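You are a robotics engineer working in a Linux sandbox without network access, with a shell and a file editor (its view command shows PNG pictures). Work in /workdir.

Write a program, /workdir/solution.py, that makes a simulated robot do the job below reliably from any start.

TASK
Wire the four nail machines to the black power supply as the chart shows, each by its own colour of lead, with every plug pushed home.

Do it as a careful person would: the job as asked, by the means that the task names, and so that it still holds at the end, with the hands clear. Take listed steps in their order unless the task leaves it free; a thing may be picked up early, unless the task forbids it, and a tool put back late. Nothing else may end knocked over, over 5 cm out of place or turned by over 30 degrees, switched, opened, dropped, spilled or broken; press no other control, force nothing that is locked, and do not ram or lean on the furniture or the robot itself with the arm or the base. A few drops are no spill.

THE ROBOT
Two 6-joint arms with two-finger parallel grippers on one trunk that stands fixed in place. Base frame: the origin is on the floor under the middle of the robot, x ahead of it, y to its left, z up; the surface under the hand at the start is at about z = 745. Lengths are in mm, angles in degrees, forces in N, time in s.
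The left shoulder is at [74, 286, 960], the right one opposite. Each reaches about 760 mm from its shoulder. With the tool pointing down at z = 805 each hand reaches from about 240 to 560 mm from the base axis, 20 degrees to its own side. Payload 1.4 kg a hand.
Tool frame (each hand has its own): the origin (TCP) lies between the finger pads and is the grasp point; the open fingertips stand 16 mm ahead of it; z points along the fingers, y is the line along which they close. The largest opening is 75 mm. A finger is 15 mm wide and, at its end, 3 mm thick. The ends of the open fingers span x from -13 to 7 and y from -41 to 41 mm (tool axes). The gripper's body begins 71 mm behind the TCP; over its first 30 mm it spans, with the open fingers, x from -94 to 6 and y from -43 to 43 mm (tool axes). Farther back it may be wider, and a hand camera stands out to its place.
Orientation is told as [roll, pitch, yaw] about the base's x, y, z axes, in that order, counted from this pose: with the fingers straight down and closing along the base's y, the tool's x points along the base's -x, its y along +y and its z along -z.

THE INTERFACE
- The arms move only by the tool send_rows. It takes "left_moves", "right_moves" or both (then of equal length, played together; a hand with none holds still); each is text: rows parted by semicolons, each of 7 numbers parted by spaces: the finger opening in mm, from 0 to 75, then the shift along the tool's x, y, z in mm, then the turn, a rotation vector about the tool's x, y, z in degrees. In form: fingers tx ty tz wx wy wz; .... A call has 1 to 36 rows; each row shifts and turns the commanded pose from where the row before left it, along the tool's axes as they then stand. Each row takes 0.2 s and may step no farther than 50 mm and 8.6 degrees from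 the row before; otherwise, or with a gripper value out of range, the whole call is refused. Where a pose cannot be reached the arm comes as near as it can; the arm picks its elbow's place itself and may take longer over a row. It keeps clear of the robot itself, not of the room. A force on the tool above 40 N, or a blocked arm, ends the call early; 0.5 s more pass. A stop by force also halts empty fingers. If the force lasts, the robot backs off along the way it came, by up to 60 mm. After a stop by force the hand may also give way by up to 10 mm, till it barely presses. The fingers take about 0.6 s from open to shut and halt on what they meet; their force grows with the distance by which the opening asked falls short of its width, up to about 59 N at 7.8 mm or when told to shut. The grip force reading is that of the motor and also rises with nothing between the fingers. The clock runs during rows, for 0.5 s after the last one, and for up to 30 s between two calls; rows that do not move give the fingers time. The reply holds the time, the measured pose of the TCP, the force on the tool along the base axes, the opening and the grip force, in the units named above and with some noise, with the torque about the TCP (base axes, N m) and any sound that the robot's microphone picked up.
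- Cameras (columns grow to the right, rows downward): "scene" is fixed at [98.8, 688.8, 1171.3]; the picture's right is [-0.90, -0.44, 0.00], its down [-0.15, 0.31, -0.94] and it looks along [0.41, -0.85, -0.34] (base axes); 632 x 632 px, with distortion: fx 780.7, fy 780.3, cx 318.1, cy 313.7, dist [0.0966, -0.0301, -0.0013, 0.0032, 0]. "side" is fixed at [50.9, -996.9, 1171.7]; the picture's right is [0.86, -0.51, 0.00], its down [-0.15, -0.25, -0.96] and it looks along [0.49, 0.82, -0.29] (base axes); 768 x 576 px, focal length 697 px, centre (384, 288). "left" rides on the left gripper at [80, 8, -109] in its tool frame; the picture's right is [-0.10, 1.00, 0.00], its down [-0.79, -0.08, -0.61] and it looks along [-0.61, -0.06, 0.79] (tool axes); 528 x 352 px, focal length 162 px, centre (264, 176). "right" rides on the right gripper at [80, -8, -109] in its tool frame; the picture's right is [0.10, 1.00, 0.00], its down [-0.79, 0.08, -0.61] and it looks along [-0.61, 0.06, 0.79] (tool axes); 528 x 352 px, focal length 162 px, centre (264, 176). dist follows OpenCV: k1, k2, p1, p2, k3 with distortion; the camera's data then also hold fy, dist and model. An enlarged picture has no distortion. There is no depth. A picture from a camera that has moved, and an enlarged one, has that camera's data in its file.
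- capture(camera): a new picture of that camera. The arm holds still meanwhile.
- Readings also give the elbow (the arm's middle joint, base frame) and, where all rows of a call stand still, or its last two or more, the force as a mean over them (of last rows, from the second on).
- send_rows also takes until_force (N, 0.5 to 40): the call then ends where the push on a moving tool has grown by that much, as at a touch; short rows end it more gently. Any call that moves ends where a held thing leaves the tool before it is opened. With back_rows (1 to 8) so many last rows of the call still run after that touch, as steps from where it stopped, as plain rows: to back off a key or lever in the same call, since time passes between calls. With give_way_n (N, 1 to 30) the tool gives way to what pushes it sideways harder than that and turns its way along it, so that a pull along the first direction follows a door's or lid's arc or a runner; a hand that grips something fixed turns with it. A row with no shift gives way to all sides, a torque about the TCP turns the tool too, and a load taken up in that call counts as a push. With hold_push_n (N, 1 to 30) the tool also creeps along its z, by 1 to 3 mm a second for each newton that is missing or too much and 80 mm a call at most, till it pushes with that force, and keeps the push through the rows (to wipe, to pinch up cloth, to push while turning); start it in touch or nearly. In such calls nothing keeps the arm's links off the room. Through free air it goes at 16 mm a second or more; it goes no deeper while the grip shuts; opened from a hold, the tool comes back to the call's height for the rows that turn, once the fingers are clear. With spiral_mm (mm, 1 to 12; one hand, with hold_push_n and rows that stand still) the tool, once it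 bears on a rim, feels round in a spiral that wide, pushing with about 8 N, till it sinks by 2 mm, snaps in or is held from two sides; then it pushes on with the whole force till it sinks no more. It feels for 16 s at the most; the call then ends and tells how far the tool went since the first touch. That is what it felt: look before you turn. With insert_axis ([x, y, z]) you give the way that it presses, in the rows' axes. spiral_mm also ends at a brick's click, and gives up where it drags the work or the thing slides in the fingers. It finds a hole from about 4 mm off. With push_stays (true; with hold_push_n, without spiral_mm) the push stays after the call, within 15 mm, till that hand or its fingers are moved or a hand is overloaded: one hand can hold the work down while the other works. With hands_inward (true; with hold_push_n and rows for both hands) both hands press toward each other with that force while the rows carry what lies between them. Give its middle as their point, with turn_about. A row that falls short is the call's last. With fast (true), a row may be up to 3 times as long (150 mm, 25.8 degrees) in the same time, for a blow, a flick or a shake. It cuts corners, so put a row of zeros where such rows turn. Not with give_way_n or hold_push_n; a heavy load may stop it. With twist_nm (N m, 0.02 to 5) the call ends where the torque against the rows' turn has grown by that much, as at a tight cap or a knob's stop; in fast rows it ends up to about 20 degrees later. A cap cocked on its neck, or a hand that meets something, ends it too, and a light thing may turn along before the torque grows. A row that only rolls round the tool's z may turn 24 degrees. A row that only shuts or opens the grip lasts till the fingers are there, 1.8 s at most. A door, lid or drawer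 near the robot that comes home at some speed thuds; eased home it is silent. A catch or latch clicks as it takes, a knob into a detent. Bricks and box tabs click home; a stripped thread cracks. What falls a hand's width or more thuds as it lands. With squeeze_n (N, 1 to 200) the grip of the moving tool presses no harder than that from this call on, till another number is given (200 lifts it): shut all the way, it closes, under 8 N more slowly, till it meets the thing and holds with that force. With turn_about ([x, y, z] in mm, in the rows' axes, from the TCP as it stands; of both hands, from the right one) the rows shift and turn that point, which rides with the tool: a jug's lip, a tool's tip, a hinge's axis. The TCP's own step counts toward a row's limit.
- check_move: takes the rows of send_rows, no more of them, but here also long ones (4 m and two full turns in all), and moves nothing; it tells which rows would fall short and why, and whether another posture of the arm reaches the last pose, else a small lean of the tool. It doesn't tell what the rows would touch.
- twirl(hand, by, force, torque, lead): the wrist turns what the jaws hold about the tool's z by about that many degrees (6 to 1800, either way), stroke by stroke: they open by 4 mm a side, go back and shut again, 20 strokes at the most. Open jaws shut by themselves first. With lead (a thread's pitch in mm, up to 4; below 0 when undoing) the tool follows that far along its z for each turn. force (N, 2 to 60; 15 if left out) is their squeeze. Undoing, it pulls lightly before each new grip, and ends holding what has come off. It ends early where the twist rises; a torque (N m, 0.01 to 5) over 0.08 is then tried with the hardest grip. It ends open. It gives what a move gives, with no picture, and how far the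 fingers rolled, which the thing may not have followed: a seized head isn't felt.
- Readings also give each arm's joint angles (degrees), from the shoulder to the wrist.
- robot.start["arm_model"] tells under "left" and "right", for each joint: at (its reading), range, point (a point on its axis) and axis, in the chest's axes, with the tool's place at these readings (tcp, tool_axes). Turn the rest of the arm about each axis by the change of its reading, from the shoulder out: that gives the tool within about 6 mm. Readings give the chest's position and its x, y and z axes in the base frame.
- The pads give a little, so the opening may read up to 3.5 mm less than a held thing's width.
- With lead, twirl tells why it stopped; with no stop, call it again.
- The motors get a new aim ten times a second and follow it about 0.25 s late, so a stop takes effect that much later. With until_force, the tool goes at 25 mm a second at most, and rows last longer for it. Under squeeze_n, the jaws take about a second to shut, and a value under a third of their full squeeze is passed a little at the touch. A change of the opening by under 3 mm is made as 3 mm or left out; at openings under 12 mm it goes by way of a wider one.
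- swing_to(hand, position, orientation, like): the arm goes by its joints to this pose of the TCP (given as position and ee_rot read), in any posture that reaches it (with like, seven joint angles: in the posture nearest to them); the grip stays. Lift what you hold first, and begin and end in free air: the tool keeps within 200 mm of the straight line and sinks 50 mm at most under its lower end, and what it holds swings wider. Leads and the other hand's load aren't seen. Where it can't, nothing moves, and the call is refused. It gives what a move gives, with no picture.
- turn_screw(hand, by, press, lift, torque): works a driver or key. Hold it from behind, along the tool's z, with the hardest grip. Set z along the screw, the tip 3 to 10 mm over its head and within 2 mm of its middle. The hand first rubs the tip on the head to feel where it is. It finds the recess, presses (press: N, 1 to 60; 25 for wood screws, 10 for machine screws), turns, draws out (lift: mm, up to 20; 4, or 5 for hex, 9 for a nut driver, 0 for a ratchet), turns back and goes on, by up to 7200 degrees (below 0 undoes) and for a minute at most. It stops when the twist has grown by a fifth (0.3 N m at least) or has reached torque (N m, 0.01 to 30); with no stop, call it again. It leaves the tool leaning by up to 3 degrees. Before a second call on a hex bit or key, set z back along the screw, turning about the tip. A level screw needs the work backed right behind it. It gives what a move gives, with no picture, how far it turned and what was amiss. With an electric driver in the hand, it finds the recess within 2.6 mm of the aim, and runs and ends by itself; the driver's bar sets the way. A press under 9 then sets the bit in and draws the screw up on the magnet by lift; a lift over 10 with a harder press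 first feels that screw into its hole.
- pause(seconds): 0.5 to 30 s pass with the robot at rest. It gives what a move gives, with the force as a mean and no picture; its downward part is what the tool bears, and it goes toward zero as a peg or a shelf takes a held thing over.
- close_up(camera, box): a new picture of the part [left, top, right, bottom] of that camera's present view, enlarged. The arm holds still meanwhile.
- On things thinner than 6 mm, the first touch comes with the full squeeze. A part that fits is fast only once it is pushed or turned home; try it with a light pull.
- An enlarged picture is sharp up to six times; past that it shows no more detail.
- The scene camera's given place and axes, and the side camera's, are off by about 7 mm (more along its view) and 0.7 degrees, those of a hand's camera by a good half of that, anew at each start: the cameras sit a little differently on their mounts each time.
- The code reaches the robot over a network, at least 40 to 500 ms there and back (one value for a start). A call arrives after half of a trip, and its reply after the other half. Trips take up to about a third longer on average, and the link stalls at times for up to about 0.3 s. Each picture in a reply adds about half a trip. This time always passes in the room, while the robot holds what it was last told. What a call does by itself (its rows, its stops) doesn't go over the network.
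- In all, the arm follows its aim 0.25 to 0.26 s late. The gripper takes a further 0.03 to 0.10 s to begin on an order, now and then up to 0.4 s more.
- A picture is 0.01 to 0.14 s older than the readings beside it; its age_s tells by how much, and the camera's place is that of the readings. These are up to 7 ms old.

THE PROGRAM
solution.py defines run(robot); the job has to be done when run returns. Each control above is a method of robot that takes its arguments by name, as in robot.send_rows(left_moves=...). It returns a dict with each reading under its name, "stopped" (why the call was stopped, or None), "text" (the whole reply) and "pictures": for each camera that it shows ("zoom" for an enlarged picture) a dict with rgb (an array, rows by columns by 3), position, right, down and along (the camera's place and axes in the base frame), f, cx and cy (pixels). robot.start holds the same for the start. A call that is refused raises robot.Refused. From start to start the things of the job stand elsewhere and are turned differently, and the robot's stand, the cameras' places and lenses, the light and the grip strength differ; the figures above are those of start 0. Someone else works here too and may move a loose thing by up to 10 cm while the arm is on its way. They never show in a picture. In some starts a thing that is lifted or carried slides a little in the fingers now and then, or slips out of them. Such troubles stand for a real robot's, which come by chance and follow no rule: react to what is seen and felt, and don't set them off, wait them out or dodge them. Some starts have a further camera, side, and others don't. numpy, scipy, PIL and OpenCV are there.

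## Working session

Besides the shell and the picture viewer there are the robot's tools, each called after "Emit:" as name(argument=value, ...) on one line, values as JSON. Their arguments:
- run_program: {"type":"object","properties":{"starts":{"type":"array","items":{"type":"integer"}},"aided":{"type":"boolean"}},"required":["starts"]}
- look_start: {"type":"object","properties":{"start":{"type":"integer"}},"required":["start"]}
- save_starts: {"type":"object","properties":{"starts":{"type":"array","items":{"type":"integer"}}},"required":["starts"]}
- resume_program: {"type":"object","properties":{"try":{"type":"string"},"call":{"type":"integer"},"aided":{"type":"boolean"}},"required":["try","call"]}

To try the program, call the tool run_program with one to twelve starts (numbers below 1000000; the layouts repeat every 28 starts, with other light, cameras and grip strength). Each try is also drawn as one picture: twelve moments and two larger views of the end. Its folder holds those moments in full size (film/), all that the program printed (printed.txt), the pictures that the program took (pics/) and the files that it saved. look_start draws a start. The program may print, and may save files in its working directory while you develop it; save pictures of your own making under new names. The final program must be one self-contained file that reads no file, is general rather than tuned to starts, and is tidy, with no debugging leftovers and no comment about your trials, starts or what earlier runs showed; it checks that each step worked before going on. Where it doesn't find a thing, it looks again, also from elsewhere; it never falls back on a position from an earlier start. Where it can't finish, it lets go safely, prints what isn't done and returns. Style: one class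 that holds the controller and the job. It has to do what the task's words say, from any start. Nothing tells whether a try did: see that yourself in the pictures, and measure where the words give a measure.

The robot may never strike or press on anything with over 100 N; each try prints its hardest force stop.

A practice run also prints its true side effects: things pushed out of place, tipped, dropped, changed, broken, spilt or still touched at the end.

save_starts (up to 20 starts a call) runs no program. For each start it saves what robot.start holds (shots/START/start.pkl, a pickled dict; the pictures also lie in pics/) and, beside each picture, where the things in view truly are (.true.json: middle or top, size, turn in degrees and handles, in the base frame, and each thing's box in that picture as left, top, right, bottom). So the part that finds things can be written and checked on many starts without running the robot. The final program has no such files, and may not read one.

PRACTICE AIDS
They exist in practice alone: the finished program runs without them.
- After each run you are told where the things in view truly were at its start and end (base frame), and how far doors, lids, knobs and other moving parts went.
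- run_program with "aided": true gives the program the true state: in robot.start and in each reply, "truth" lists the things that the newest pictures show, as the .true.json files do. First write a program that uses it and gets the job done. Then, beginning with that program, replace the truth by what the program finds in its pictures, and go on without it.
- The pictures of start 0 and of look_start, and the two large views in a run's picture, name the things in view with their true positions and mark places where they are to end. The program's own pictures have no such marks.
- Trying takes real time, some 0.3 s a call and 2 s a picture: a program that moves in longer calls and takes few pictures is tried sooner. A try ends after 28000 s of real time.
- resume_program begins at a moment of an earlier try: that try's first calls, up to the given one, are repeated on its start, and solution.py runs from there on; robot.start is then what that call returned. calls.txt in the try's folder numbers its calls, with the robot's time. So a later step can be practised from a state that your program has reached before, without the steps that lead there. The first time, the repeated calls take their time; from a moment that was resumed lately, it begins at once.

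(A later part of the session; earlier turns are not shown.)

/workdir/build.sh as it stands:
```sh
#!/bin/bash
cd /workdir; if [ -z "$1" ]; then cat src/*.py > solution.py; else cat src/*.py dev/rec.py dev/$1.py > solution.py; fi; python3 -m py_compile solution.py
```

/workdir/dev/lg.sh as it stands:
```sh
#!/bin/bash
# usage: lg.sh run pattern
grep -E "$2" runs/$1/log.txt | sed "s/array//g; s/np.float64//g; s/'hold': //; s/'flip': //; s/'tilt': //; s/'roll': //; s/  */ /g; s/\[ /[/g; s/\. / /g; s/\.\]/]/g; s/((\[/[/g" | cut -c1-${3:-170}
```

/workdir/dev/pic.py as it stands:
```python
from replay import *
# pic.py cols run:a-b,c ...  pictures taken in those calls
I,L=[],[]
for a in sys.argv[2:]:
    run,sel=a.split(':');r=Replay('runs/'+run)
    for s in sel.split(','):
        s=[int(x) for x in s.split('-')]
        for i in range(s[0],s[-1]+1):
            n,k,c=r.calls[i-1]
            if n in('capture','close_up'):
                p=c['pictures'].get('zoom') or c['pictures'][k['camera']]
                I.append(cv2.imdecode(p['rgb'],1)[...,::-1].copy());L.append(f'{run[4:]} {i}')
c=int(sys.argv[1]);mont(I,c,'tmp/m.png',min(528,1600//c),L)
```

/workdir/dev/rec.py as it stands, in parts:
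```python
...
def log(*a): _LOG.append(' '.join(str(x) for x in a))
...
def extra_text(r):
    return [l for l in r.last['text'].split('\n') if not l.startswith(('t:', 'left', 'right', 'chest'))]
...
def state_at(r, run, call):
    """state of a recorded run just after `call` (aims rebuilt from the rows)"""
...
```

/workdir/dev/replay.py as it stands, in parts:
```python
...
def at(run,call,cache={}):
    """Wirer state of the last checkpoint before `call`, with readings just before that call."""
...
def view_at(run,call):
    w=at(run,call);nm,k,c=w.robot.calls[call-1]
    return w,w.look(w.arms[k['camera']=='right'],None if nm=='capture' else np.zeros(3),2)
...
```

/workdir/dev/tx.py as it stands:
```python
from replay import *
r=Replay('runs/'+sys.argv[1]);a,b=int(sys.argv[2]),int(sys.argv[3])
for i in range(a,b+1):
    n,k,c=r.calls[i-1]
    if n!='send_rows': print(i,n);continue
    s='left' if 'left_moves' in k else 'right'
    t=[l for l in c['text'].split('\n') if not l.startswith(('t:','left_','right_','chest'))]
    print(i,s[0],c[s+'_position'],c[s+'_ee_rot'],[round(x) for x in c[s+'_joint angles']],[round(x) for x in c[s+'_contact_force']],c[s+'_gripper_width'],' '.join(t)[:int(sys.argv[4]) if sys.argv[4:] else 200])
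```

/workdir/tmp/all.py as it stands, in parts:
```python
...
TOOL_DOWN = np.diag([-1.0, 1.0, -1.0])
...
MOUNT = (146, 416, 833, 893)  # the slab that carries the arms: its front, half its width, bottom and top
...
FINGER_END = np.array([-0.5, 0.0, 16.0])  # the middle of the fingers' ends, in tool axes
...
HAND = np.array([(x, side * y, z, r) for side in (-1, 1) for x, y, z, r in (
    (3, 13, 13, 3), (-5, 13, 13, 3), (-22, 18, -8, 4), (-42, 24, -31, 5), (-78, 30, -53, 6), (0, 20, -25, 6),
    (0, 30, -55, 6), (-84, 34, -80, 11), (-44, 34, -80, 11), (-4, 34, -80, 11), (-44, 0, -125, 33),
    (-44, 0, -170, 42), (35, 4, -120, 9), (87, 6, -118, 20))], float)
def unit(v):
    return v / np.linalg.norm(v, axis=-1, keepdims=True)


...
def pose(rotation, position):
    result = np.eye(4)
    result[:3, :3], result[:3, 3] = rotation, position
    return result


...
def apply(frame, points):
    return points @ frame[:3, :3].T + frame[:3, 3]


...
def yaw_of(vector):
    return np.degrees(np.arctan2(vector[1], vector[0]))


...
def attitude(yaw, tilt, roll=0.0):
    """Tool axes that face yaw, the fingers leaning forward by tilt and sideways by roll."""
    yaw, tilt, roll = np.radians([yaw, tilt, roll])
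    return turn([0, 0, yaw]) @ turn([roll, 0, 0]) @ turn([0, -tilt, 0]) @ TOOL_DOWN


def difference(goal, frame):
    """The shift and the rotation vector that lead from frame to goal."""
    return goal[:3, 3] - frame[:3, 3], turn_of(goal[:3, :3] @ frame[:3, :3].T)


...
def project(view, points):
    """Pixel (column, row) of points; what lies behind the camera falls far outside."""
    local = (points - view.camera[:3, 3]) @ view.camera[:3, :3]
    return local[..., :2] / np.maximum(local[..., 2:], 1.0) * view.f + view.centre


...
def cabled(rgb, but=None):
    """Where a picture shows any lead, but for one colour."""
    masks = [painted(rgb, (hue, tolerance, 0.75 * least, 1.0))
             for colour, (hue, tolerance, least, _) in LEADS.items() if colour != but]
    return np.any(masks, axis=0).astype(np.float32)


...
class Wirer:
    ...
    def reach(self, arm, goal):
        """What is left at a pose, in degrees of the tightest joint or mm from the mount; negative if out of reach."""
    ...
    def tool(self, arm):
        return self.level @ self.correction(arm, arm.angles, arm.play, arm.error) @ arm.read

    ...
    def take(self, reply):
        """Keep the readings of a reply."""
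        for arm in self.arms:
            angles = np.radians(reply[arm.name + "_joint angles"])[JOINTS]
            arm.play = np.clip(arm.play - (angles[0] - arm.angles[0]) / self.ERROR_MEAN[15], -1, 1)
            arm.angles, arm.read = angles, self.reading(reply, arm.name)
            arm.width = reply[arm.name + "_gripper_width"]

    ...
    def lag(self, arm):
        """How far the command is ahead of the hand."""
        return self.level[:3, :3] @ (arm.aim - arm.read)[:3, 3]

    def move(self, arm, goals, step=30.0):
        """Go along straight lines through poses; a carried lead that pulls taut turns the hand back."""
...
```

View /workdir/tmp/m.png

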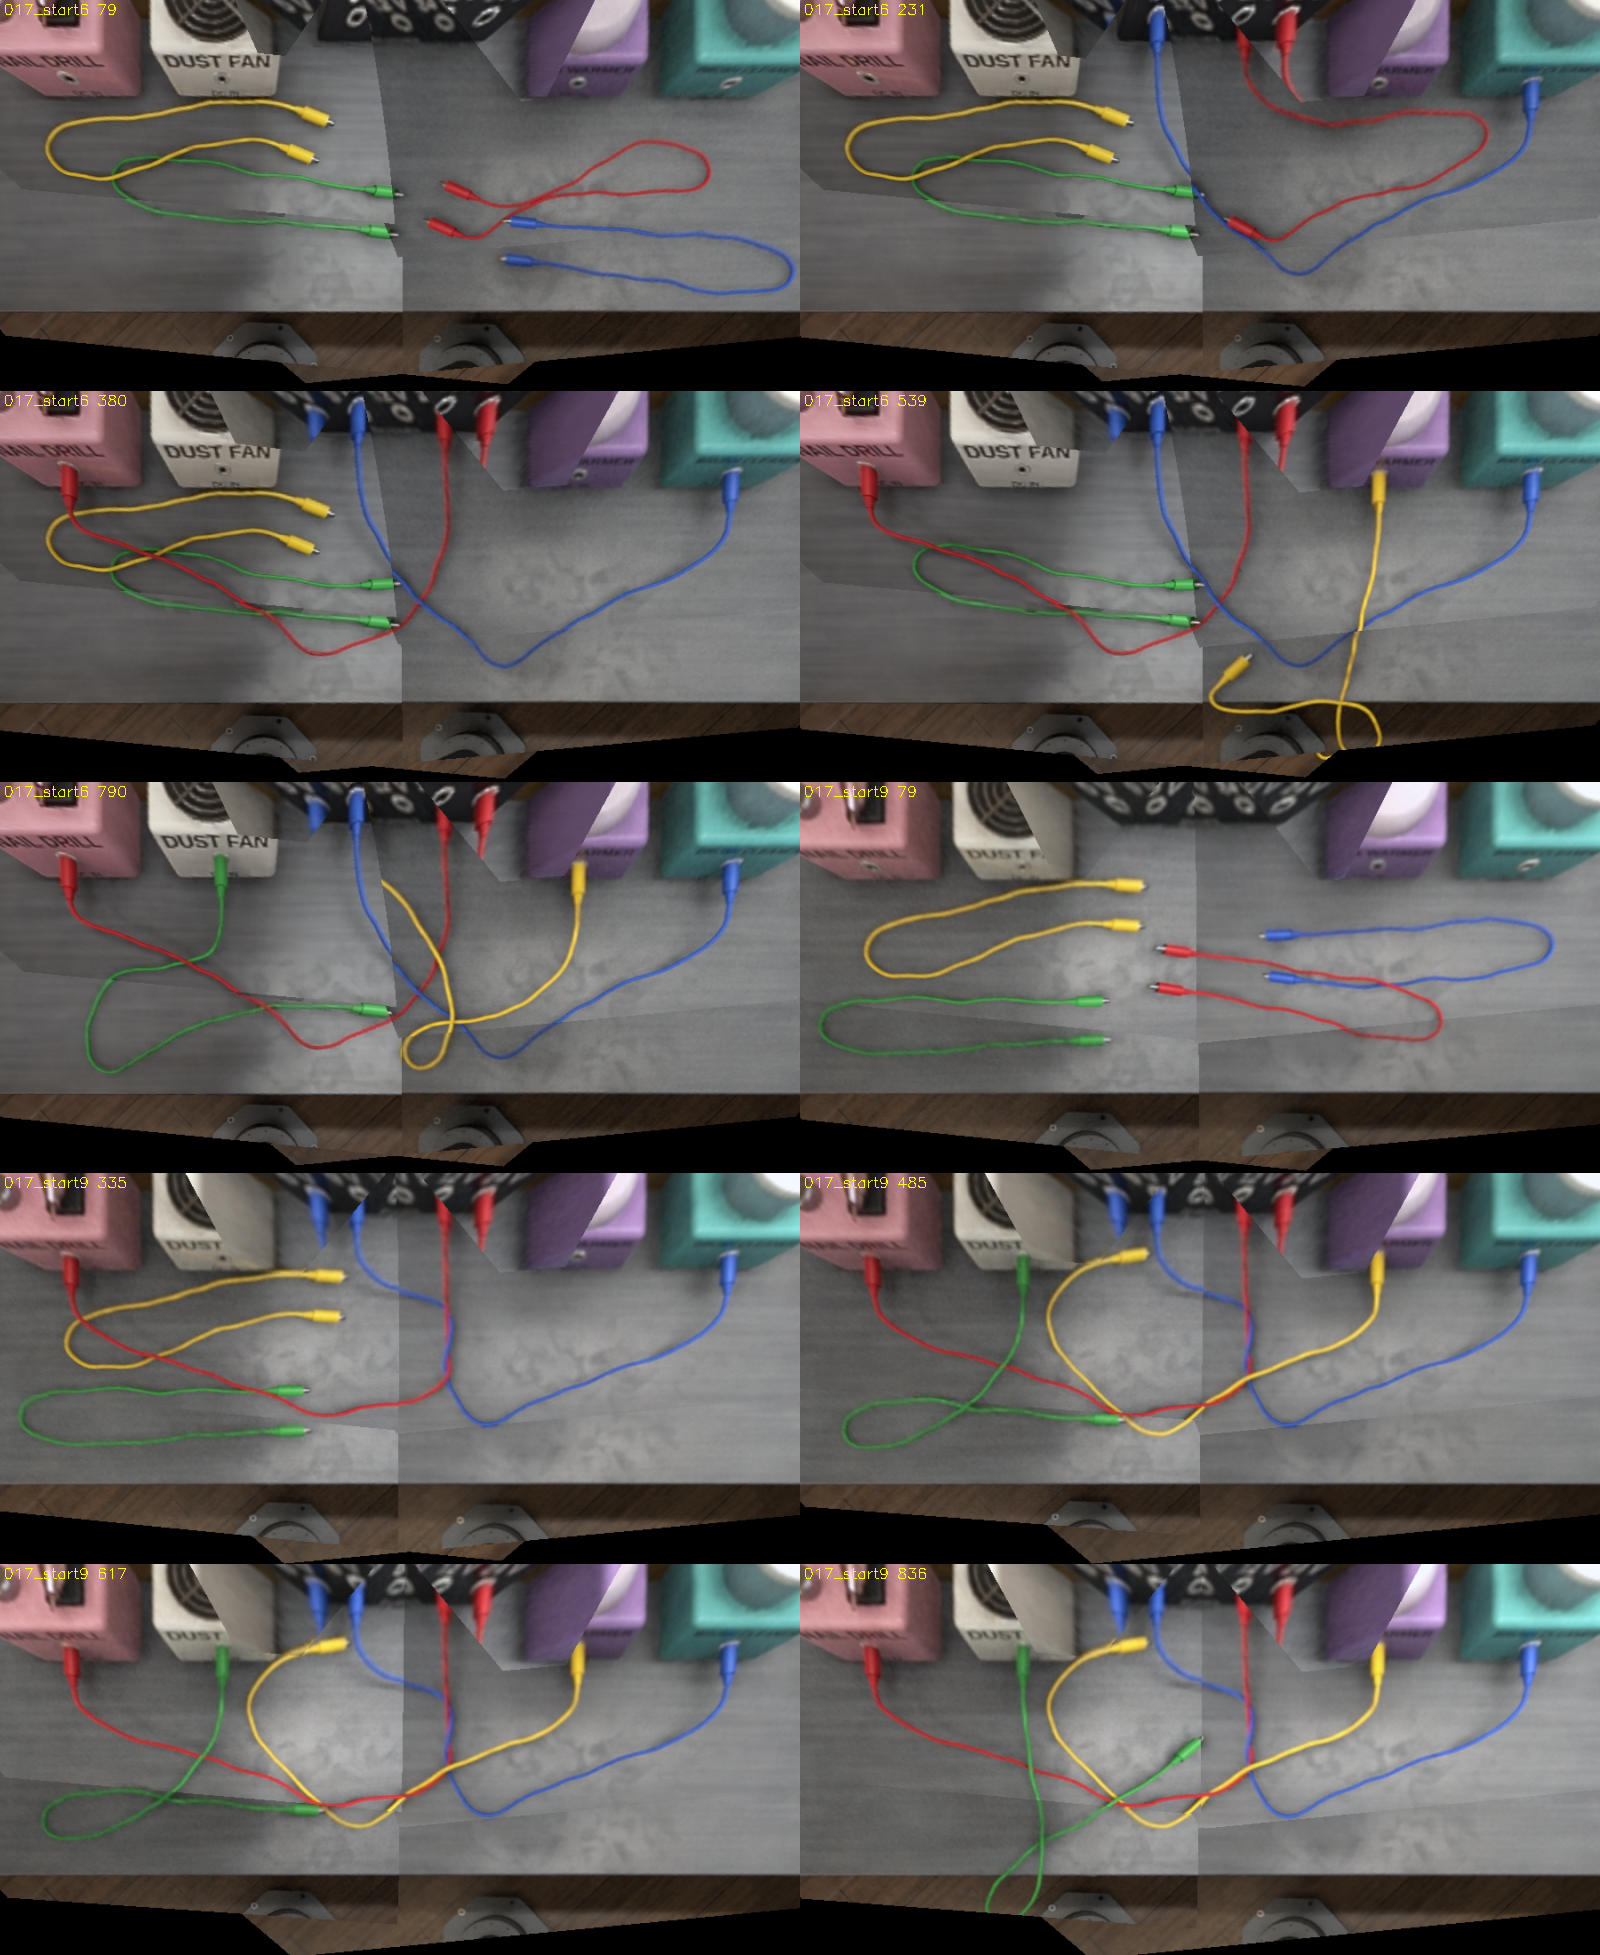

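```bash
cd /workdir && export OMP_NUM_THREADS=1 OPENBLAS_NUM_THREADS=1; dev/lg.sh 017_start9 "MOVE|STRAIN|SHORT|STOP|press|width|landing|touch" 170 | sed -n '/^443/,/^700/p'; python3 dev/tx.py 017_start9 476 486 260
```

```text
443 MOVE green [344 76 6] dust fan left {-13.0, 0, 35.0, 0} 23.6 None
447 landing [0 0.15 0.21 0.12 0.34]
454 width 10.7 -13.0 [3.76 -1.7 4.75] [-5.58 2.85 -10.79]
477 touch [-11.82 0.5 -1.46] [10.98 0.1 5.03]
 STOP 481 stopped in row 3 (left hand): the held thing left the tool; the commanded pose is now the measured one
482 SHORT 
483 press 14 True [-2.8 -3.1 2 3.2 9.9] [7.67 0.41 10.72] 27.0
494 MOVE green [345 71 6] outlet 3 left {-13.0, 0, 35.0, 0} 16.9 None
499 landing [0.53 0.15 0.21 1.12 1.19]
506 width 22.0 -44 [2.61 29.53 12.52] [-11.71 -0.1 -1.71]
517 MOVE green [345 67 5] outlet 3 left {-13.0, 0, 35.0, 0} 19.4 None
522 landing [0.58 1.16 0.21 1.12 1.19]
531 width 22.0 -56 [2.96 41.58 7.02] [-11.9 -0.04 -0.97]
542 MOVE green [347 66 6] outlet 3 left {-13.0, 0, 35.0, 0} 21.4 None
547 landing [0.6 1.16 1.22 1.12 1.19]
553 width 19.0 -13.0 [2.04 -1.98 13.54] [-11.91 0.86 -1.06]
564 MOVE green [346 68 6] outlet 3 left {-13.0, 0, 25, 0} 21.6 [432., 53., 6]), 2)
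569 landing [1.43 1.16 1.22 1.12 1.19]
572 width 22.0 12 [9.9 -25.36 14.86] [-12.27 0.45 -0.35]
583 MOVE green [344 66 5] outlet 3 right {-13.0, 180, 25, 0} 22.4 [428., 31., 6]), -43)
587 landing [1.32 1.16 1.22 2.12 1.19]
598 width 21.7 -44 [-0.53 8.41 -1.88] [4.61 0.76 10.48]
609 MOVE green [345 67 5] outlet 3 left {-13.0, 0, 5, 0} 23.4 [432., 53., 6]), 2)
613 landing [1.46 2.15 1.22 2.12 1.19]
615 width 22.0 24 [11.35 -36.88 16.14] [-11.98 0.58 0.83]
626 MOVE green [347 68 5] outlet 3 right {-13.0, 180, 5, 0} 24.0 [431., 34., 6]), -28)
630 landing [1.37 11.15 10.21 2.12 2.19]
641 width 10.8 -13.0 [0.25 -0.24 1.22] [4.08 0.43 0.7 ]
643 STRAIN [3.99 4.91 15.57]
647 STRAIN [3.25 3.68 15.36]
666 MOVE green [430 29 5] outlet 3 left {-13.0, 0, 35.0, 0} 15.5 None
670 landing [0 0.15 0.21 0.12 0.18]
671 width 19.0 -13.0 [12.26 1.02 18.11] [-12.89 -1.75 -1.21]
682 MOVE green [429 31 6] outlet 3 left {-13.0, 0, 35.0, 0} 17.2 None
687 landing [1 0.15 0.21 0.12 0.18]
689 width 22.0 12 [32.54 -12.78 19.32] [-12.75 -2.35 -2.41]
700 MOVE green [430 29 6] outlet 3 left {-13.0, 0, 35.0, 0} 18.9 None
476 l [482.2, 174.0, 793.5] [-3.8, -36.0, 6.9] [19, 30, 0, 116, -2, 101, 21] [-4, 0, 0] 10.5 left joints allow a turn about the tool's z of: [140.0, -100.0]
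477 l [482.3, 174.0, 793.7] [-3.6, -35.7, 6.9] [19, 31, 0, 116, -1, 101, 21] [-4, 0, 0] 10.5 left joints allow a turn about the tool's z of: [140.0, -100.0]
478 l [482.8, 173.8, 794.0] [-4.1, -36.6, 7.3] [19, 30, 0, 117, -3, 101, 21] [-1, -2, 0] 10.5 left joints allow a turn about the tool's z of: [140.0, -90.0]
479 l [488.5, 175.0, 797.4] [-4.0, -38.3, 7.9] [19, 30, 0, 117, -4, 102, 21] [-7, 0, -2] 10.1 left joints allow a turn about the tool's z of: [140.0, -90.0]
480 l [491.4, 175.1, 799.1] [-4.1, -38.3, 7.8] [19, 30, 0, 116, -4, 102, 21] [-16, 1, -1] 9.8 left joints allow a turn about the tool's z of: [140.0, -90.0]
481 l [492.4, 172.3, 802.3] [-5.0, -38.0, 7.8] [19, 30, 0, 116, -3, 101, 21] [-1, 0, 0] 0.0 left joints allow a turn about the tool's z of: [140.0, -100.0] heard: snap stopped in row 3 (left hand): the held thing left the tool; the commanded pose is now the measured one
482 pause
483 l [501.1, 174.7, 804.5] [-5.1, -39.4, 8.6] [18, 31, 0, 115, -4, 102, 21] [-2, 1, 0] 0.0 left joints allow a turn about the tool's z of: [140.0, -100.0]
484 l [500.4, 174.7, 804.4] [-4.9, -39.3, 8.5] [18, 31, 0, 115, -4, 102, 21] [-1, 1, 0] 22.0 left joints allow a turn about the tool's z of: [140.0, -100.0]
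485 l [490.2, 176.7, 840.3] [-4.3, -39.0, 8.3] [19, 24, 0, 115, 4, 103, 21] [0, 1, -1] 22.0 left joints allow a turn about the tool's z of: [140.0, -90.0]
486 l [478.7, 130.7, 900.9] [-0.9, -0.8, 4.7] [20, 55, 0, 42, 82, 90, 24] [-4, 2, -1] 22.0 left joints allow a turn about the tool's z of: [150.0, -90.0]
```

```bash
cd /workdir && export OMP_NUM_THREADS=1 OPENBLAS_NUM_THREADS=1; dev/lg.sh 017_start6 "MOVE|STRAIN|SHORT|STOP|width|landing" 170 | sed -n '/^240/,$p'
```

```text
240 MOVE red [341 -163 4] nail drill right {-13.0, 0, 35.0, 0} 15.2 [304., 124., 6]), 48)
245 landing [0.59 0.21 0.21 1.1 1.19]
254 width 22.1 -44 [-12.22 -23.35 -0.85] [8.24 15.06 2.86]
265 MOVE red [341 -162 5] nail drill right {-13.0, 0, 25, 0} 16.1 [304., 124., 6]), 48)
270 landing [0.57 1.18 0.21 1.05 1.19]
285 width 0.0 -56 [3.94 3.14 0.63] [-4.82 4.77 -1.69]
296 MOVE red [378 -130 6] nail drill right {-13.0, 0, 35.0, 0} 15.5 [426., -47., 6]), 3)
301 landing [0.72 0.75 0.76 1.12 1.01]
313 width 11.2 -13.0 [2.74 0.06 1.39] [-8.73 -1.34 -9.46]
338 MOVE red [422 -41 5] nail drill left {-13.0, 0, 35.0, 0} 10.5 None
342 landing [0 0.57 0.89 1.04 1.19]
350 width 11.2 -13.0 [-0.35 0.26 0.95] [1.72 0.89 -4.08]
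389 MOVE yellow [444 -40 5] outlet 2 right {-13.0, 180, 25, 0} 23.3 [298., 32., 6]), -42)
393 landing [0 9.15 9.21 0.12 0.41]
402 width 11.5 -13.0 [-0.15 0.4 -0.1 ] [-2.99 -0.05 -2.71]
413 MOVE yellow [402 -24 5] wax warmer right {-13.0, 180, 25, 0} 23.3 [342., -388., 6]), 63)
418 landing [0 0.15 0.21 0.12 0.18]
425 width 11.2 -13.0 [-0.86 0.31 -0.05] [-2.71 0.16 -3.89]
455 MOVE yellow [491 -22 5] wax warmer right {-13.0, 0, 35.0, 0} 21.0 None
460 landing [0 0.15 0.21 0.12 9.19]
467 width 11.2 -13.0 [0.79 0.38 1.18] [-3.65 0.26 -4.62]
512 MOVE yellow [324 -406 5] outlet 2 right {-13.0, 180, 25, 0} 15.3 [283., -187., 6]), -57)
517 landing [0 0.15 1.14 0.12 0.18]
523 width 11.2 -13.0 [-0.19 0.19 0.61] [-2.12 0.92 -0.53]
548 MOVE yellow [285 -182 5] outlet 2 right {-13.0, 0, 35.0, 0} 13.2 None
552 SHORT 2: the arm would meet the robot's body; short by 7.0 mm and 0.0 degrees)
553 landing [0 9.15 9.21 0.13 1.19]
554 SHORT 1: the arm would meet the robot's body; short by 8.0 mm and 0.0 degrees)
555 SHORT 1: the arm would meet the robot's body; short by 3.0 mm and 0.0 degrees)
556 SHORT 1: the arm would meet the robot's body; short by 3.0 mm and 0.0 degrees)
556 width 19.2 -13.0 [-0.83 1.92 49.18] [0 0 0]
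567 MOVE yellow [285 -181 5] outlet 2 right {-13.0, 0, 35.0, 0} 15.2 None
571 SHORT 2: the arm would meet the robot's body; short by 9.0 mm and 1.0 degrees)
572 landing [1 9.15 9.21 0.16 1.19]
573 SHORT 1: the arm would meet the robot's body; short by 8.0 mm and 2.0 degrees)
599 SHORT 2: the arm would meet the robot's body; short by 3.0 mm and 0.0 degrees)
600 width 11.5 12 [1.56 -4.16 -0.4 ] [-0.2 -0 -0 ]
602 SHORT 1: the arm would meet the robot's body; short by 4.0 mm and 0.0 degrees)
611 MOVE yellow [284 -182 5] outlet 2 right {-13.0, 0, 35.0, 0} 16.9 None
615 SHORT 2: the arm would meet the robot's body; short by 9.0 mm and 1.0 degrees)
616 landing [1 9.15 9.21 1.14 1.19]
617 SHORT 1: the arm would meet the robot's body; short by 9.0 mm and 1.0 degrees)
621 SHORT 1: the arm would meet the robot's body; short by 3.0 mm and 0.0 degrees)
622 SHORT 1: the arm would meet the robot's body; short by 3.0 mm and 0.0 degrees)
622 width 19.5 -13.0 [-0.04 1.15 50.11] [0 0 0]
633 MOVE yellow [287 -186 5] outlet 2 right {-13.0, 0, 25, 0} 18.2 [387., -205., 6]), 3)
638 landing [2 9.15 9.21 1.12 1.19]
649 width 11.5 12 [-0.97 -0.43 -0.67] [-0.95 0.9 1.1 ]
651 SHORT 5: the arm would meet the robot's body; short by 5.0 mm and 0.0 degrees)
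660 MOVE yellow [284 -181 5] outlet 2 right {-13.0, 0, 5, 0} 19.2 [387., -205., 6]), 3)
665 landing [2 0.15 0.21 2.12 1.19]
678 width 11.2 -44 [0.03 0.69 0.11] [-1.71 -2.1 -3.54]
702 MOVE yellow [384 -214 5] outlet 2 left {-13.0, 0, 35.0, 0} 13.0 None
706 landing [0 0.15 0.21 9.12 9.19]
713 width 11.2 -13.0 [0.9 0.78 1.26] [0.35 0.2 -4.76]
748 MOVE green [367 -119 6] dust fan left {-13.0, 0, 35.0, 0} 23.5 None
753 landing [0 0.15 0.21 1.12 1.19]
760 width 11.2 -13.0 [0.2 -1.32 0.62] [-3.1 0.5 -4.05]
799 MOVE green [327 -112 5] outlet 3 left {-13.0, 0, 35.0, 0} 15.9 None
804 landing [0.07 0.15 0.21 1.12 0.81]
810 width 11.5 -13.0 [-0.51 0.19 1.31] [-1.71 -0.36 -2.44]
821 MOVE green [326 -109 5] outlet 3 left {-13.0, 0, 35.0, 0} 17.5 None
826 landing [1.12 0.15 0.21 1.12 0.55]
834 width 22.1 -44 [-1.04 29.52 0.65] [6.88 -11 -0.95]
845 MOVE green [327 -110 5] outlet 3 left {-13.0, 0, 35.0, 0} 19.2 None
850 landing [1.06 1.16 0.21 1.12 0.78]
859 width 22.1 -56 [-0.28 41.14 0.57] [4.94 -11.76 -1.27]
870 MOVE green [327 -110 5] outlet 3 left {-13.0, 0, 25, 0} 20.0 [414., -36., 6]), 3)
875 landing [1.02 1.16 1.22 1.12 0.83]
891 width 22.1 24 [-3.08 -36.56 1.11] [0.32 8.54 -11.63]
902 MOVE green [328 -110 6] outlet 3 right {-13.0, 180, 25, 0} 21.1 [398., -47., 6]), -42)
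906 landing [1.01 1.16 1.22 1.12 2.05]
915 width 11.5 -13.0 [-0.09 0.36 0.66] [-3.26 -1.29 -5.08]
926 MOVE green [327 -106 5] outlet 3 left {-13.0, 0, 5, 0} 21.5 [414., -36., 6]), 3)
930 landing [2 1.16 1.22 0.95 11.02]
940 width 22.4 12 [0.63 -25.03 3.01] [1.34 -0.97 -11.8 ]
```

```bash
cd /workdir && cat > dev/y.py <<'E'
def main(r):
    w = state_at(r, '017_start9', 486); L = w.arms[0]
    def tour():
        for p, y, t in (([400, 300, 150], 0, 10), ([400, 0, 100], -60, 30), ([330, 450, 200], 20, 0), ([400, 130, 150], 0, 0)):
            w.move(L, [pose(attitude(y, t), p)]); print(w.lag(L), np.degrees(difference(L.aim, L.read)[1]))
    tour()
    e = Rotation.from_matrix(L.read[:3, :3] @ TOOL_DOWN).as_euler('xyz', degrees=True); L.aim = L.read
    t = r.last['t']
    q = r.swing_to(hand='left', position=L.read[:3, 3].tolist(), orientation=e.tolist(), like=list(r.last['left_joint angles'])); w.take(q)
    print(q['t'] - t, extra_text(r), w.lag(L))
    tour()
    print(r.check_move(left_moves='22 0 0 0 0 0 0')['text'][:400])
    print(np.degrees(L.limits).round().tolist())
E
./build.sh y
```

```text
(no output)
```

Emit:
resume_program(try="017_start9", call=486, aided=true)

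```text
start 9: the program ran to its end; ended at 740 s after 10 calls; force stops 0; side effects: none; picture: runs/018_start9/film.png
truly, at the start (base frame, mm): red lead middle [394.0, -161.0, 748.0]; red plug middle [398.0, 8.0, 751.0], turned -5.0 degrees; red plug middle [441.0, 3.0, 751.0], turned -6.0 degrees; green lead middle [349.0, 265.0, 747.0]; green plug middle [336.0, 96.0, 751.0], turned 143.0 degrees; green plug middle [381.0, 98.0, 751.0], turned -176.0 degrees; yellow lead middle [459.0, 224.0, 747.0]; yellow plug middle [467.0, 62.0, 751.0], turned 0.0 degrees; yellow plug middle [512.0, 60.0, 751.0], turned 174.0 degrees; blue lead middle [449.0, -284.0, 747.0]; blue plug middle [414.0, -119.0, 751.0], turned 171.0 degrees; blue plug middle [462.0, -114.0, 751.0], turned 12.0 degrees; wax warmer middle [573.0, -215.0, 796.0], turned -88.0 degrees; dust fan middle [560.0, 175.0, 779.0], turned -88.0 degrees; brush cleaner middle [579.0, -365.0, 797.0], turned -88.0 degrees; nail drill middle [554.0, 325.0, 791.0], turned -88.0 degrees
truly, at the end (base frame, mm): red lead middle [416.0, 76.0, 759.0]; red plug middle [495.0, 322.0, 779.0], turned -83.0 degrees; red plug middle [569.0, -82.0, 779.0], turned 61.0 degrees; green lead middle [363.0, 250.0, 751.0]; green plug middle [500.0, 173.0, 778.0], turned 108.0 degrees; green plug middle [350.0, 80.0, 751.0], turned 178.0 degrees; yellow lead middle [420.0, -3.0, 754.0]; yellow plug middle [514.0, -217.0, 779.0], turned -87.0 degrees; yellow plug middle [534.0, 57.0, 751.0], turned 12.0 degrees; blue lead middle [436.0, -153.0, 758.0]; blue plug middle [565.0, 43.0, 779.0], turned 85.0 degrees; blue plug middle [520.0, -366.0, 779.0], turned -59.0 degrees; dust fan middle [560.0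, 175.0, 779.0], turned -88.0 degrees; nail drill middle [554.0, 325.0, 791.0], turned -88.0 degrees; gel polish bottle middle [398.0, -636.0, 780.0], turned -88.0 degrees; power supply middle [692.0, -15.0, 779.0], turned -88.0 degrees
[-2.47  0.37 -1.41] [-0.62  1.37 -0.95]
[-10.39  -1.97  -0.16] [-0.61  1.64 -1.69]
[ 2.13  2.6  -1.2 ] [-0.25  2.18 -0.95]
[-7.42 -0.91 -1.43] [-0.3   2.02 -1.08]
0.8999999999999773 [] [-0.8  -0.5  -0.12]
[-1.01  1.27  0.52] [-0.44 -0.33  0.08]
[ 0.6  -2.47  0.08] [-0.16 -0.13 -0.47]
[-0.3   0.8   0.15] [-0.18  0.48  0.25]
[-0.27 -1.9   0.83] [-0.01  0.33  0.02]
every row is in reach
[[-148.0, 173.0], [-88.0, 118.0], [2.0, 175.0], [-88.0, 88.0], [2.0, 178.0], [-118.0, 118.0]]
```

```bash
cd /workdir && export OMP_NUM_THREADS=1 OPENBLAS_NUM_THREADS=1; for s in 1 4 5 7 8 10 11 12; do echo -n "$s: "; grep -E "lifted|STRAIN" runs/017_start$s/log.txt | awk '{printf "%s%s ", $1, substr($2,1,1) substr($3,1,1)}'; echo; done; python3 dev/pic.py 4 017_start5:426-429,481-484,530-533,587-590,627-630 017_start1:330-342 017_start7:597-606
```

```text
1: 97lF 149lF 182lF 230lF 263lF 336lT 338S[ 344S[ 404lT 468lT 519lT 581lF 634lF 686lT 721lF 
4: 105lF 157lT 207lF 267lT 302lF 362lF 417lF 452lT 503lF 614lT 
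5: 107lF 172lT 220lF 257lF 294lT 340lF 375lF 429lT 484lT 488S[ 491S[ 533lT 590lF 595S[ 597S[ 630lF 632S[ 634S[ 667lF 673S[ 676S[ 709lF 715S[ 718S[ 751lF 757S[ 760S[ 792lF 798S[ 801S[ 885lT 887S[ 889S[ 926lT 933S[ 936S[ 972lT 983S[ 1018lT 1030S[ 1085lT 
7: 105lF 173lT 222lF 269lF 310lT 366lT 466lT 468S[ 517lT 552lF 602lF 604S[ 606S[ 642lT 693lF 
8: 105lF 162lF 193lF 246lF 282lF 316lF 363lF 416lF 449lF 498lT 546S[ 579lT 713lT 
10: 105lF 215lT 275lT 309lF 357lF 389lF 445lF 517lT 569lF 622lT 
11: 105lF 139lF 188lF 239lF 288lF 340lF 375lF 439lT 492lF 540lT 
12: 108lF 142lF 179lF 236lF 272lF 307lF 338lF 399lF 445lF 481lF 535lF 579S[ 612lT 664lF 712lF 
```

View /workdir/tmp/m.png

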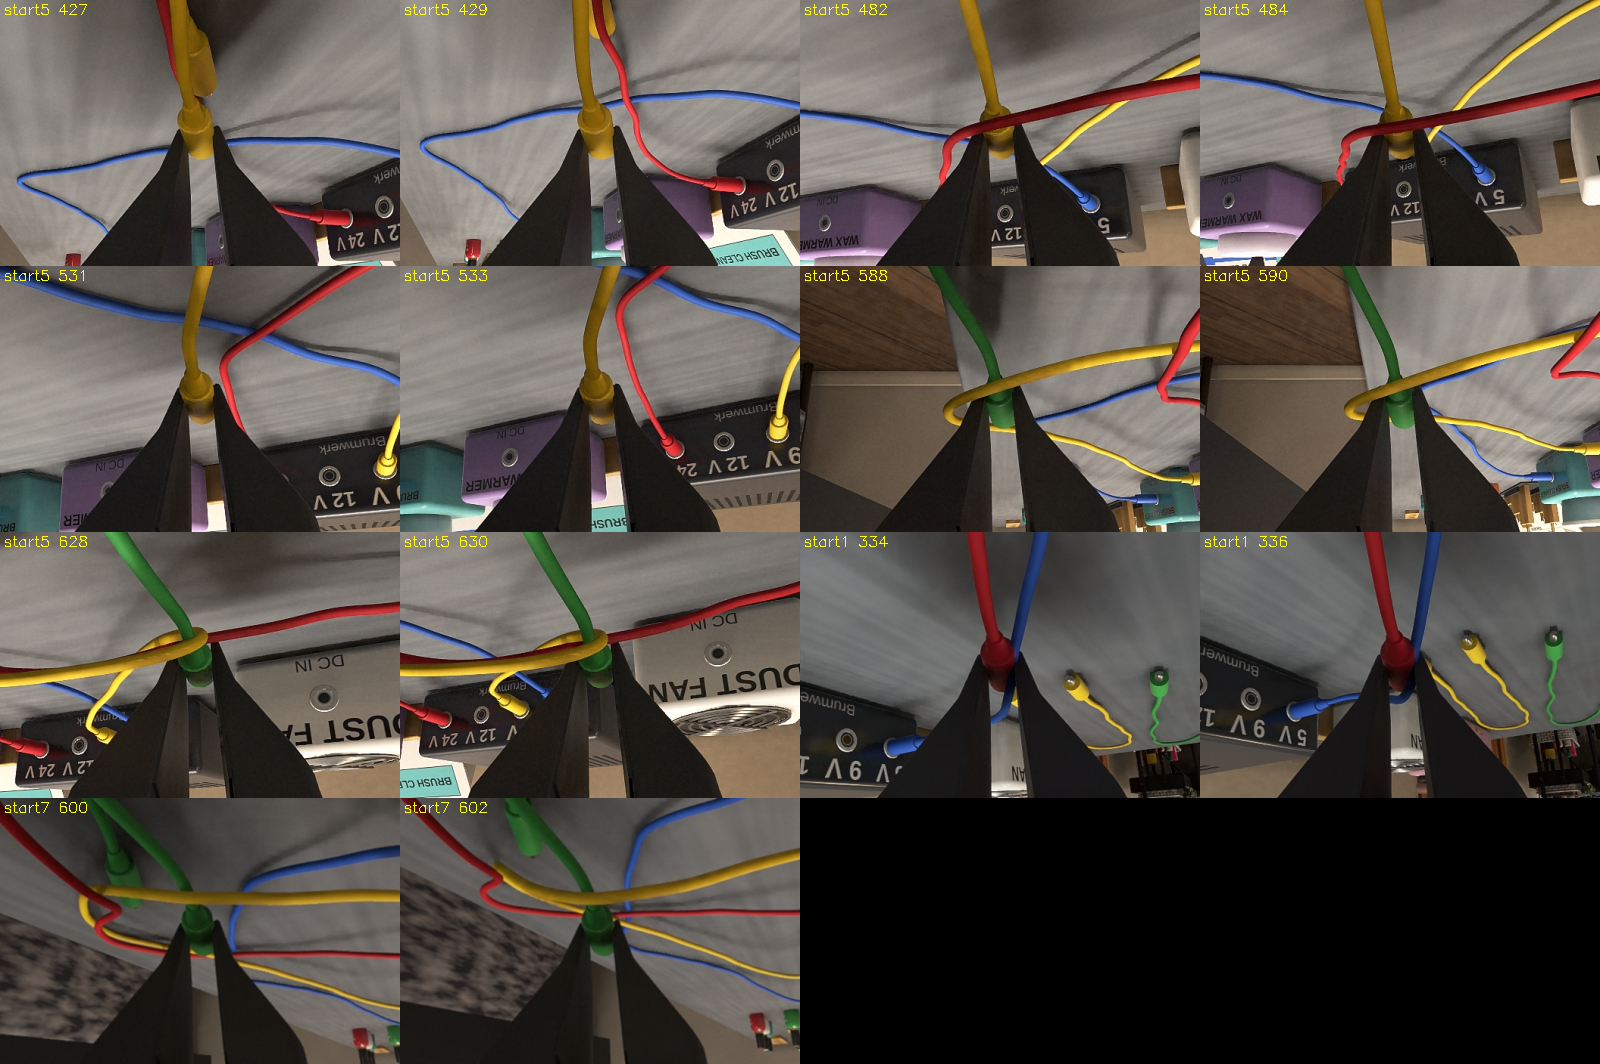

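```bash
cd /workdir && export OMP_NUM_THREADS=1 OPENBLAS_NUM_THREADS=1; cat > dev/t15.py <<'E'
from replay import *
import re
H=[];R=[]
for f in glob.glob('runs/017_*/log.txt'):
    for l in open(f):
        v=[np.array(x.split(),float) for x in re.findall(r'\[([-\d. e+]+)\]',l)]
        if 'inspect' in l:
            s,a=v[0],v[1];d=FINGER_END-s;al=d@a;n=unit(np.cross(a,[0,1,0]));H.append((al,d@n,np.degrees(np.arctan2(a[2],-a[0])),v[2][0],int(f.split('start')[1][:-8]),int(l.split()[0])))
        if 'review' in l: R.append((*v[0],v[2][0],int(f.split('start')[1][:-8]),int(l.split()[0])))
H=np.array(H);print(np.percentile(H[:,:4],[0,5,25,50,75,95,100],axis=0));print(H[np.argsort(np.abs(H[:,1]))[:4]])
R=np.array(R);print(np.percentile(R[:,:4],[0,5,10,25,50,75,95,100],axis=0));print(R[(np.abs(R[:,0])>2.2)|(R[:,3]<0.6)])
for c in (552,554,556,571,599,651):
    w=at('017_start6',c+1);a=w.arms[1];T=a.read;x,y,z=apply(T,HAND[:,:3]).T
    g=np.linalg.norm(np.maximum([x - MOUNT[0], np.abs(y) - MOUNT[1], np.maximum(MOUNT[2] - z, z - MOUNT[3])],0),axis=0)-HAND[:,3]
    print(c,T[:3,3],yaw_of(-T[:3,0]).round(),g.min().round(1),g.argmin(),apply(T,HAND[-1,:3]),a.points[0],w.reach(a,w.tool(a)))
E
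python3 dev/t15.py
```

```text
[[-14.43  -6.05  26.82   0.4 ]
 [-13.32  -4.64  34.01   0.63]
 [-12.47  -1.99  34.8    0.77]
 [-11.77  -1.11  35.27   0.83]
 [-11.1   -0.39  38.61   0.9 ]
 [ -9.52   1.09  44.25   0.98]
 [ -7.44   3.9   46.22   1.  ]]
[[-11.61   0.05  35.6    0.77   9.   320.  ]
 [-10.49  -0.07  34.01   0.87   9.   213.  ]
 [-12.56   0.08  34.01   1.     7.   180.  ]
 [-11.14   0.1   34.8    0.9   12.   346.  ]]
[[-3.52 -1.78 -0.17  0.  ]
 [-1.94 -1.38 -0.13  0.  ]
 [-1.45 -1.01 -0.11  0.87]
 [-0.72 -0.52 -0.08  0.95]
 [-0.18  0.11 -0.05  0.99]
 [ 0.07  0.58 -0.01  1.  ]
 [ 0.81  1.21  0.05  1.  ]
 [ 2.23  1.72  0.07  1.  ]]
[[   0.      0.      0.      0.      7.    728.  ]
 [   0.      0.      0.      0.      9.    852.  ]
 [   0.      0.      0.      0.      9.    853.  ]
 [  -3.44    0.39   -0.06    1.     12.    756.  ]
 [  -3.52    0.82   -0.06    0.99   12.    766.  ]
 [   0.      0.      0.      0.      6.    960.  ]
 [   0.      0.      0.      0.      1.    767.  ]
 [  -2.88    0.11   -0.07    0.99    8.    749.  ]
 [   2.23    0.99   -0.01    1.      8.    752.  ]
 [  -1.27   -1.47    0.      0.3     5.   1101.  ]
 [   0.      0.      0.      0.      5.   1102.  ]
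 [   0.      0.      0.      0.      5.   1106.  ]]
552 [ 279.5 -168.1  813.1] -49.0 16.8 13 [191.8  -61.73 863.33] [  59.9 -300.   918.9] 6.676860791070226
554 [ 279.2 -168.7  812. ] -49.0 15.8 13 [190.76 -62.95 862.23] [  59.9 -300.   918.9] 5.306269702800705
556 [ 279.2 -168.7  812. ] -49.0 15.8 13 [190.76 -62.95 862.23] [  59.9 -300.   918.9] 5.306269702800705
571 [ 276.7 -167.5  814.7] -49.0 14.4 13 [189.42 -60.67 864.68] [  59.9 -300.   918.9] 3.91029613189761
599 [ 280.8 -174.2  762.2] -49.0 23.1 13 [192.32 -68.14 811.7 ] [  59.9 -300.   918.9] 13.200110303451176
651 [ 275.4 -172.8  777.6] -47.0 16.9 13 [191.64 -76.05 849.38] [  59.9 -300.   918.9] 6.717445056048689
```

```bash
cd /workdir && export OMP_NUM_THREADS=1 OPENBLAS_NUM_THREADS=1; cp -r src tmp/src_017; cat > dev/t16.py <<'E'
from replay import *
import re
out=[]
for s in (1,4,5,6,7,8,9,10,11,12):
    run=f'017_start{s}';col=None;row=[]
    for l in open(f'runs/{run}/log.txt'):
        if 'MOVE' in l: col=l.split()[2]
        if 'lifted' in l:
            c=int(l.split()[0]);vs=[view_at(run,k)[1] for k in (c-2,c)]
            v=vs[1];sc=v.f/145
            ms=[cv2.distanceTransform(cabled(u.rgb,col).astype(np.uint8),cv2.DIST_L2,5)>1.35*sc for u in vs]
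            both=ms[1]&(cv2.distanceTransform((~ms[0]).astype(np.uint8),cv2.DIST_L2,5)<4*sc)
            px=project(v,apply(v.tool,FINGER_END));X=np.arange(both.shape[1])
            row.append(f"{c}:{both[:,np.abs(X-px[0])<25*sc].sum()/sc**2:.0f}/{ms[1][:,np.abs(X-px[0])<25*sc].sum()/sc**2:.0f}")
        if 'STRAIN' in l and row and row[-1][-1]!='!': row[-1]+='!'
    print(s,' '.join(row),round(sc,1)); at.__defaults__[0].clear()
E
python3 dev/t16.py
```

```text
1 97:56/89 149:0/0 182:0/67 230:13/13 263:0/0 336:115/116! 404:5/110 468:14/100 519:0/10 581:25/40 634:0/13 686:53/56 721:34/86 3.3
4 105:18/56 157:0/76 207:1/13 267:0/26 302:45/142 362:0/0 417:0/0 452:0/11 503:92/93 614:15/46 3.3
5 107:0/29 172:105/118 220:0/0 257:0/0 294:0/0 340:0/0 375:0/0 429:0/31 484:92/92! 533:8/54 590:105/105! 630:121/124! 667:129/129! 709:165/165! 751:163/163! 792:167/167! 885:180/180! 926:146/146! 972:162/168! 1018:145/148! 1085:121/149 3.3
6 104:28/67 163:24/131 210:0/27 318:132/236 355:168/256 430:0/3 472:0/75 528:12/12 683:0/1 718:113/113 765:4/16 3.3
7 105:0/0 173:43/118 222:0/33 269:5/24 310:8/104 366:0/0 466:74/98! 517:88/126 552:0/27 602:142/165! 642:0/5 693:112/158 3.3
8 105:0/0 162:0/47 193:0/0 246:0/0 282:0/15 316:1/12 363:0/12 416:5/50 449:0/0 498:0/6! 579:145/160 713:0/40 3.3Traceback (most recent call last):
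  File "/workdir/dev/t16.py", line 9, in <module>
    c=int(l.split()[0]);vs=[view_at(run,k)[1] for k in (c-2,c)]
                            ~~~~~~~^^^^^^^
  File "/workdir/dev/replay.py", line 32, in view_at
    return w,w.look(w.arms[k['camera']=='right'],None if nm=='capture' else np.zeros(3),2)
                           ~^^^^^^^^^^
KeyError: 'camera'
```

```bash
cd /workdir && export OMP_NUM_THREADS=1 OPENBLAS_NUM_THREADS=1; python3 dev/pic.py 4 017_start1:97,686,721 017_start4:302,503 017_start5:172 017_start6:318,355,718 017_start7:173,466,517,693 017_start8:579,498,546-549
```

```text
(no output)
```

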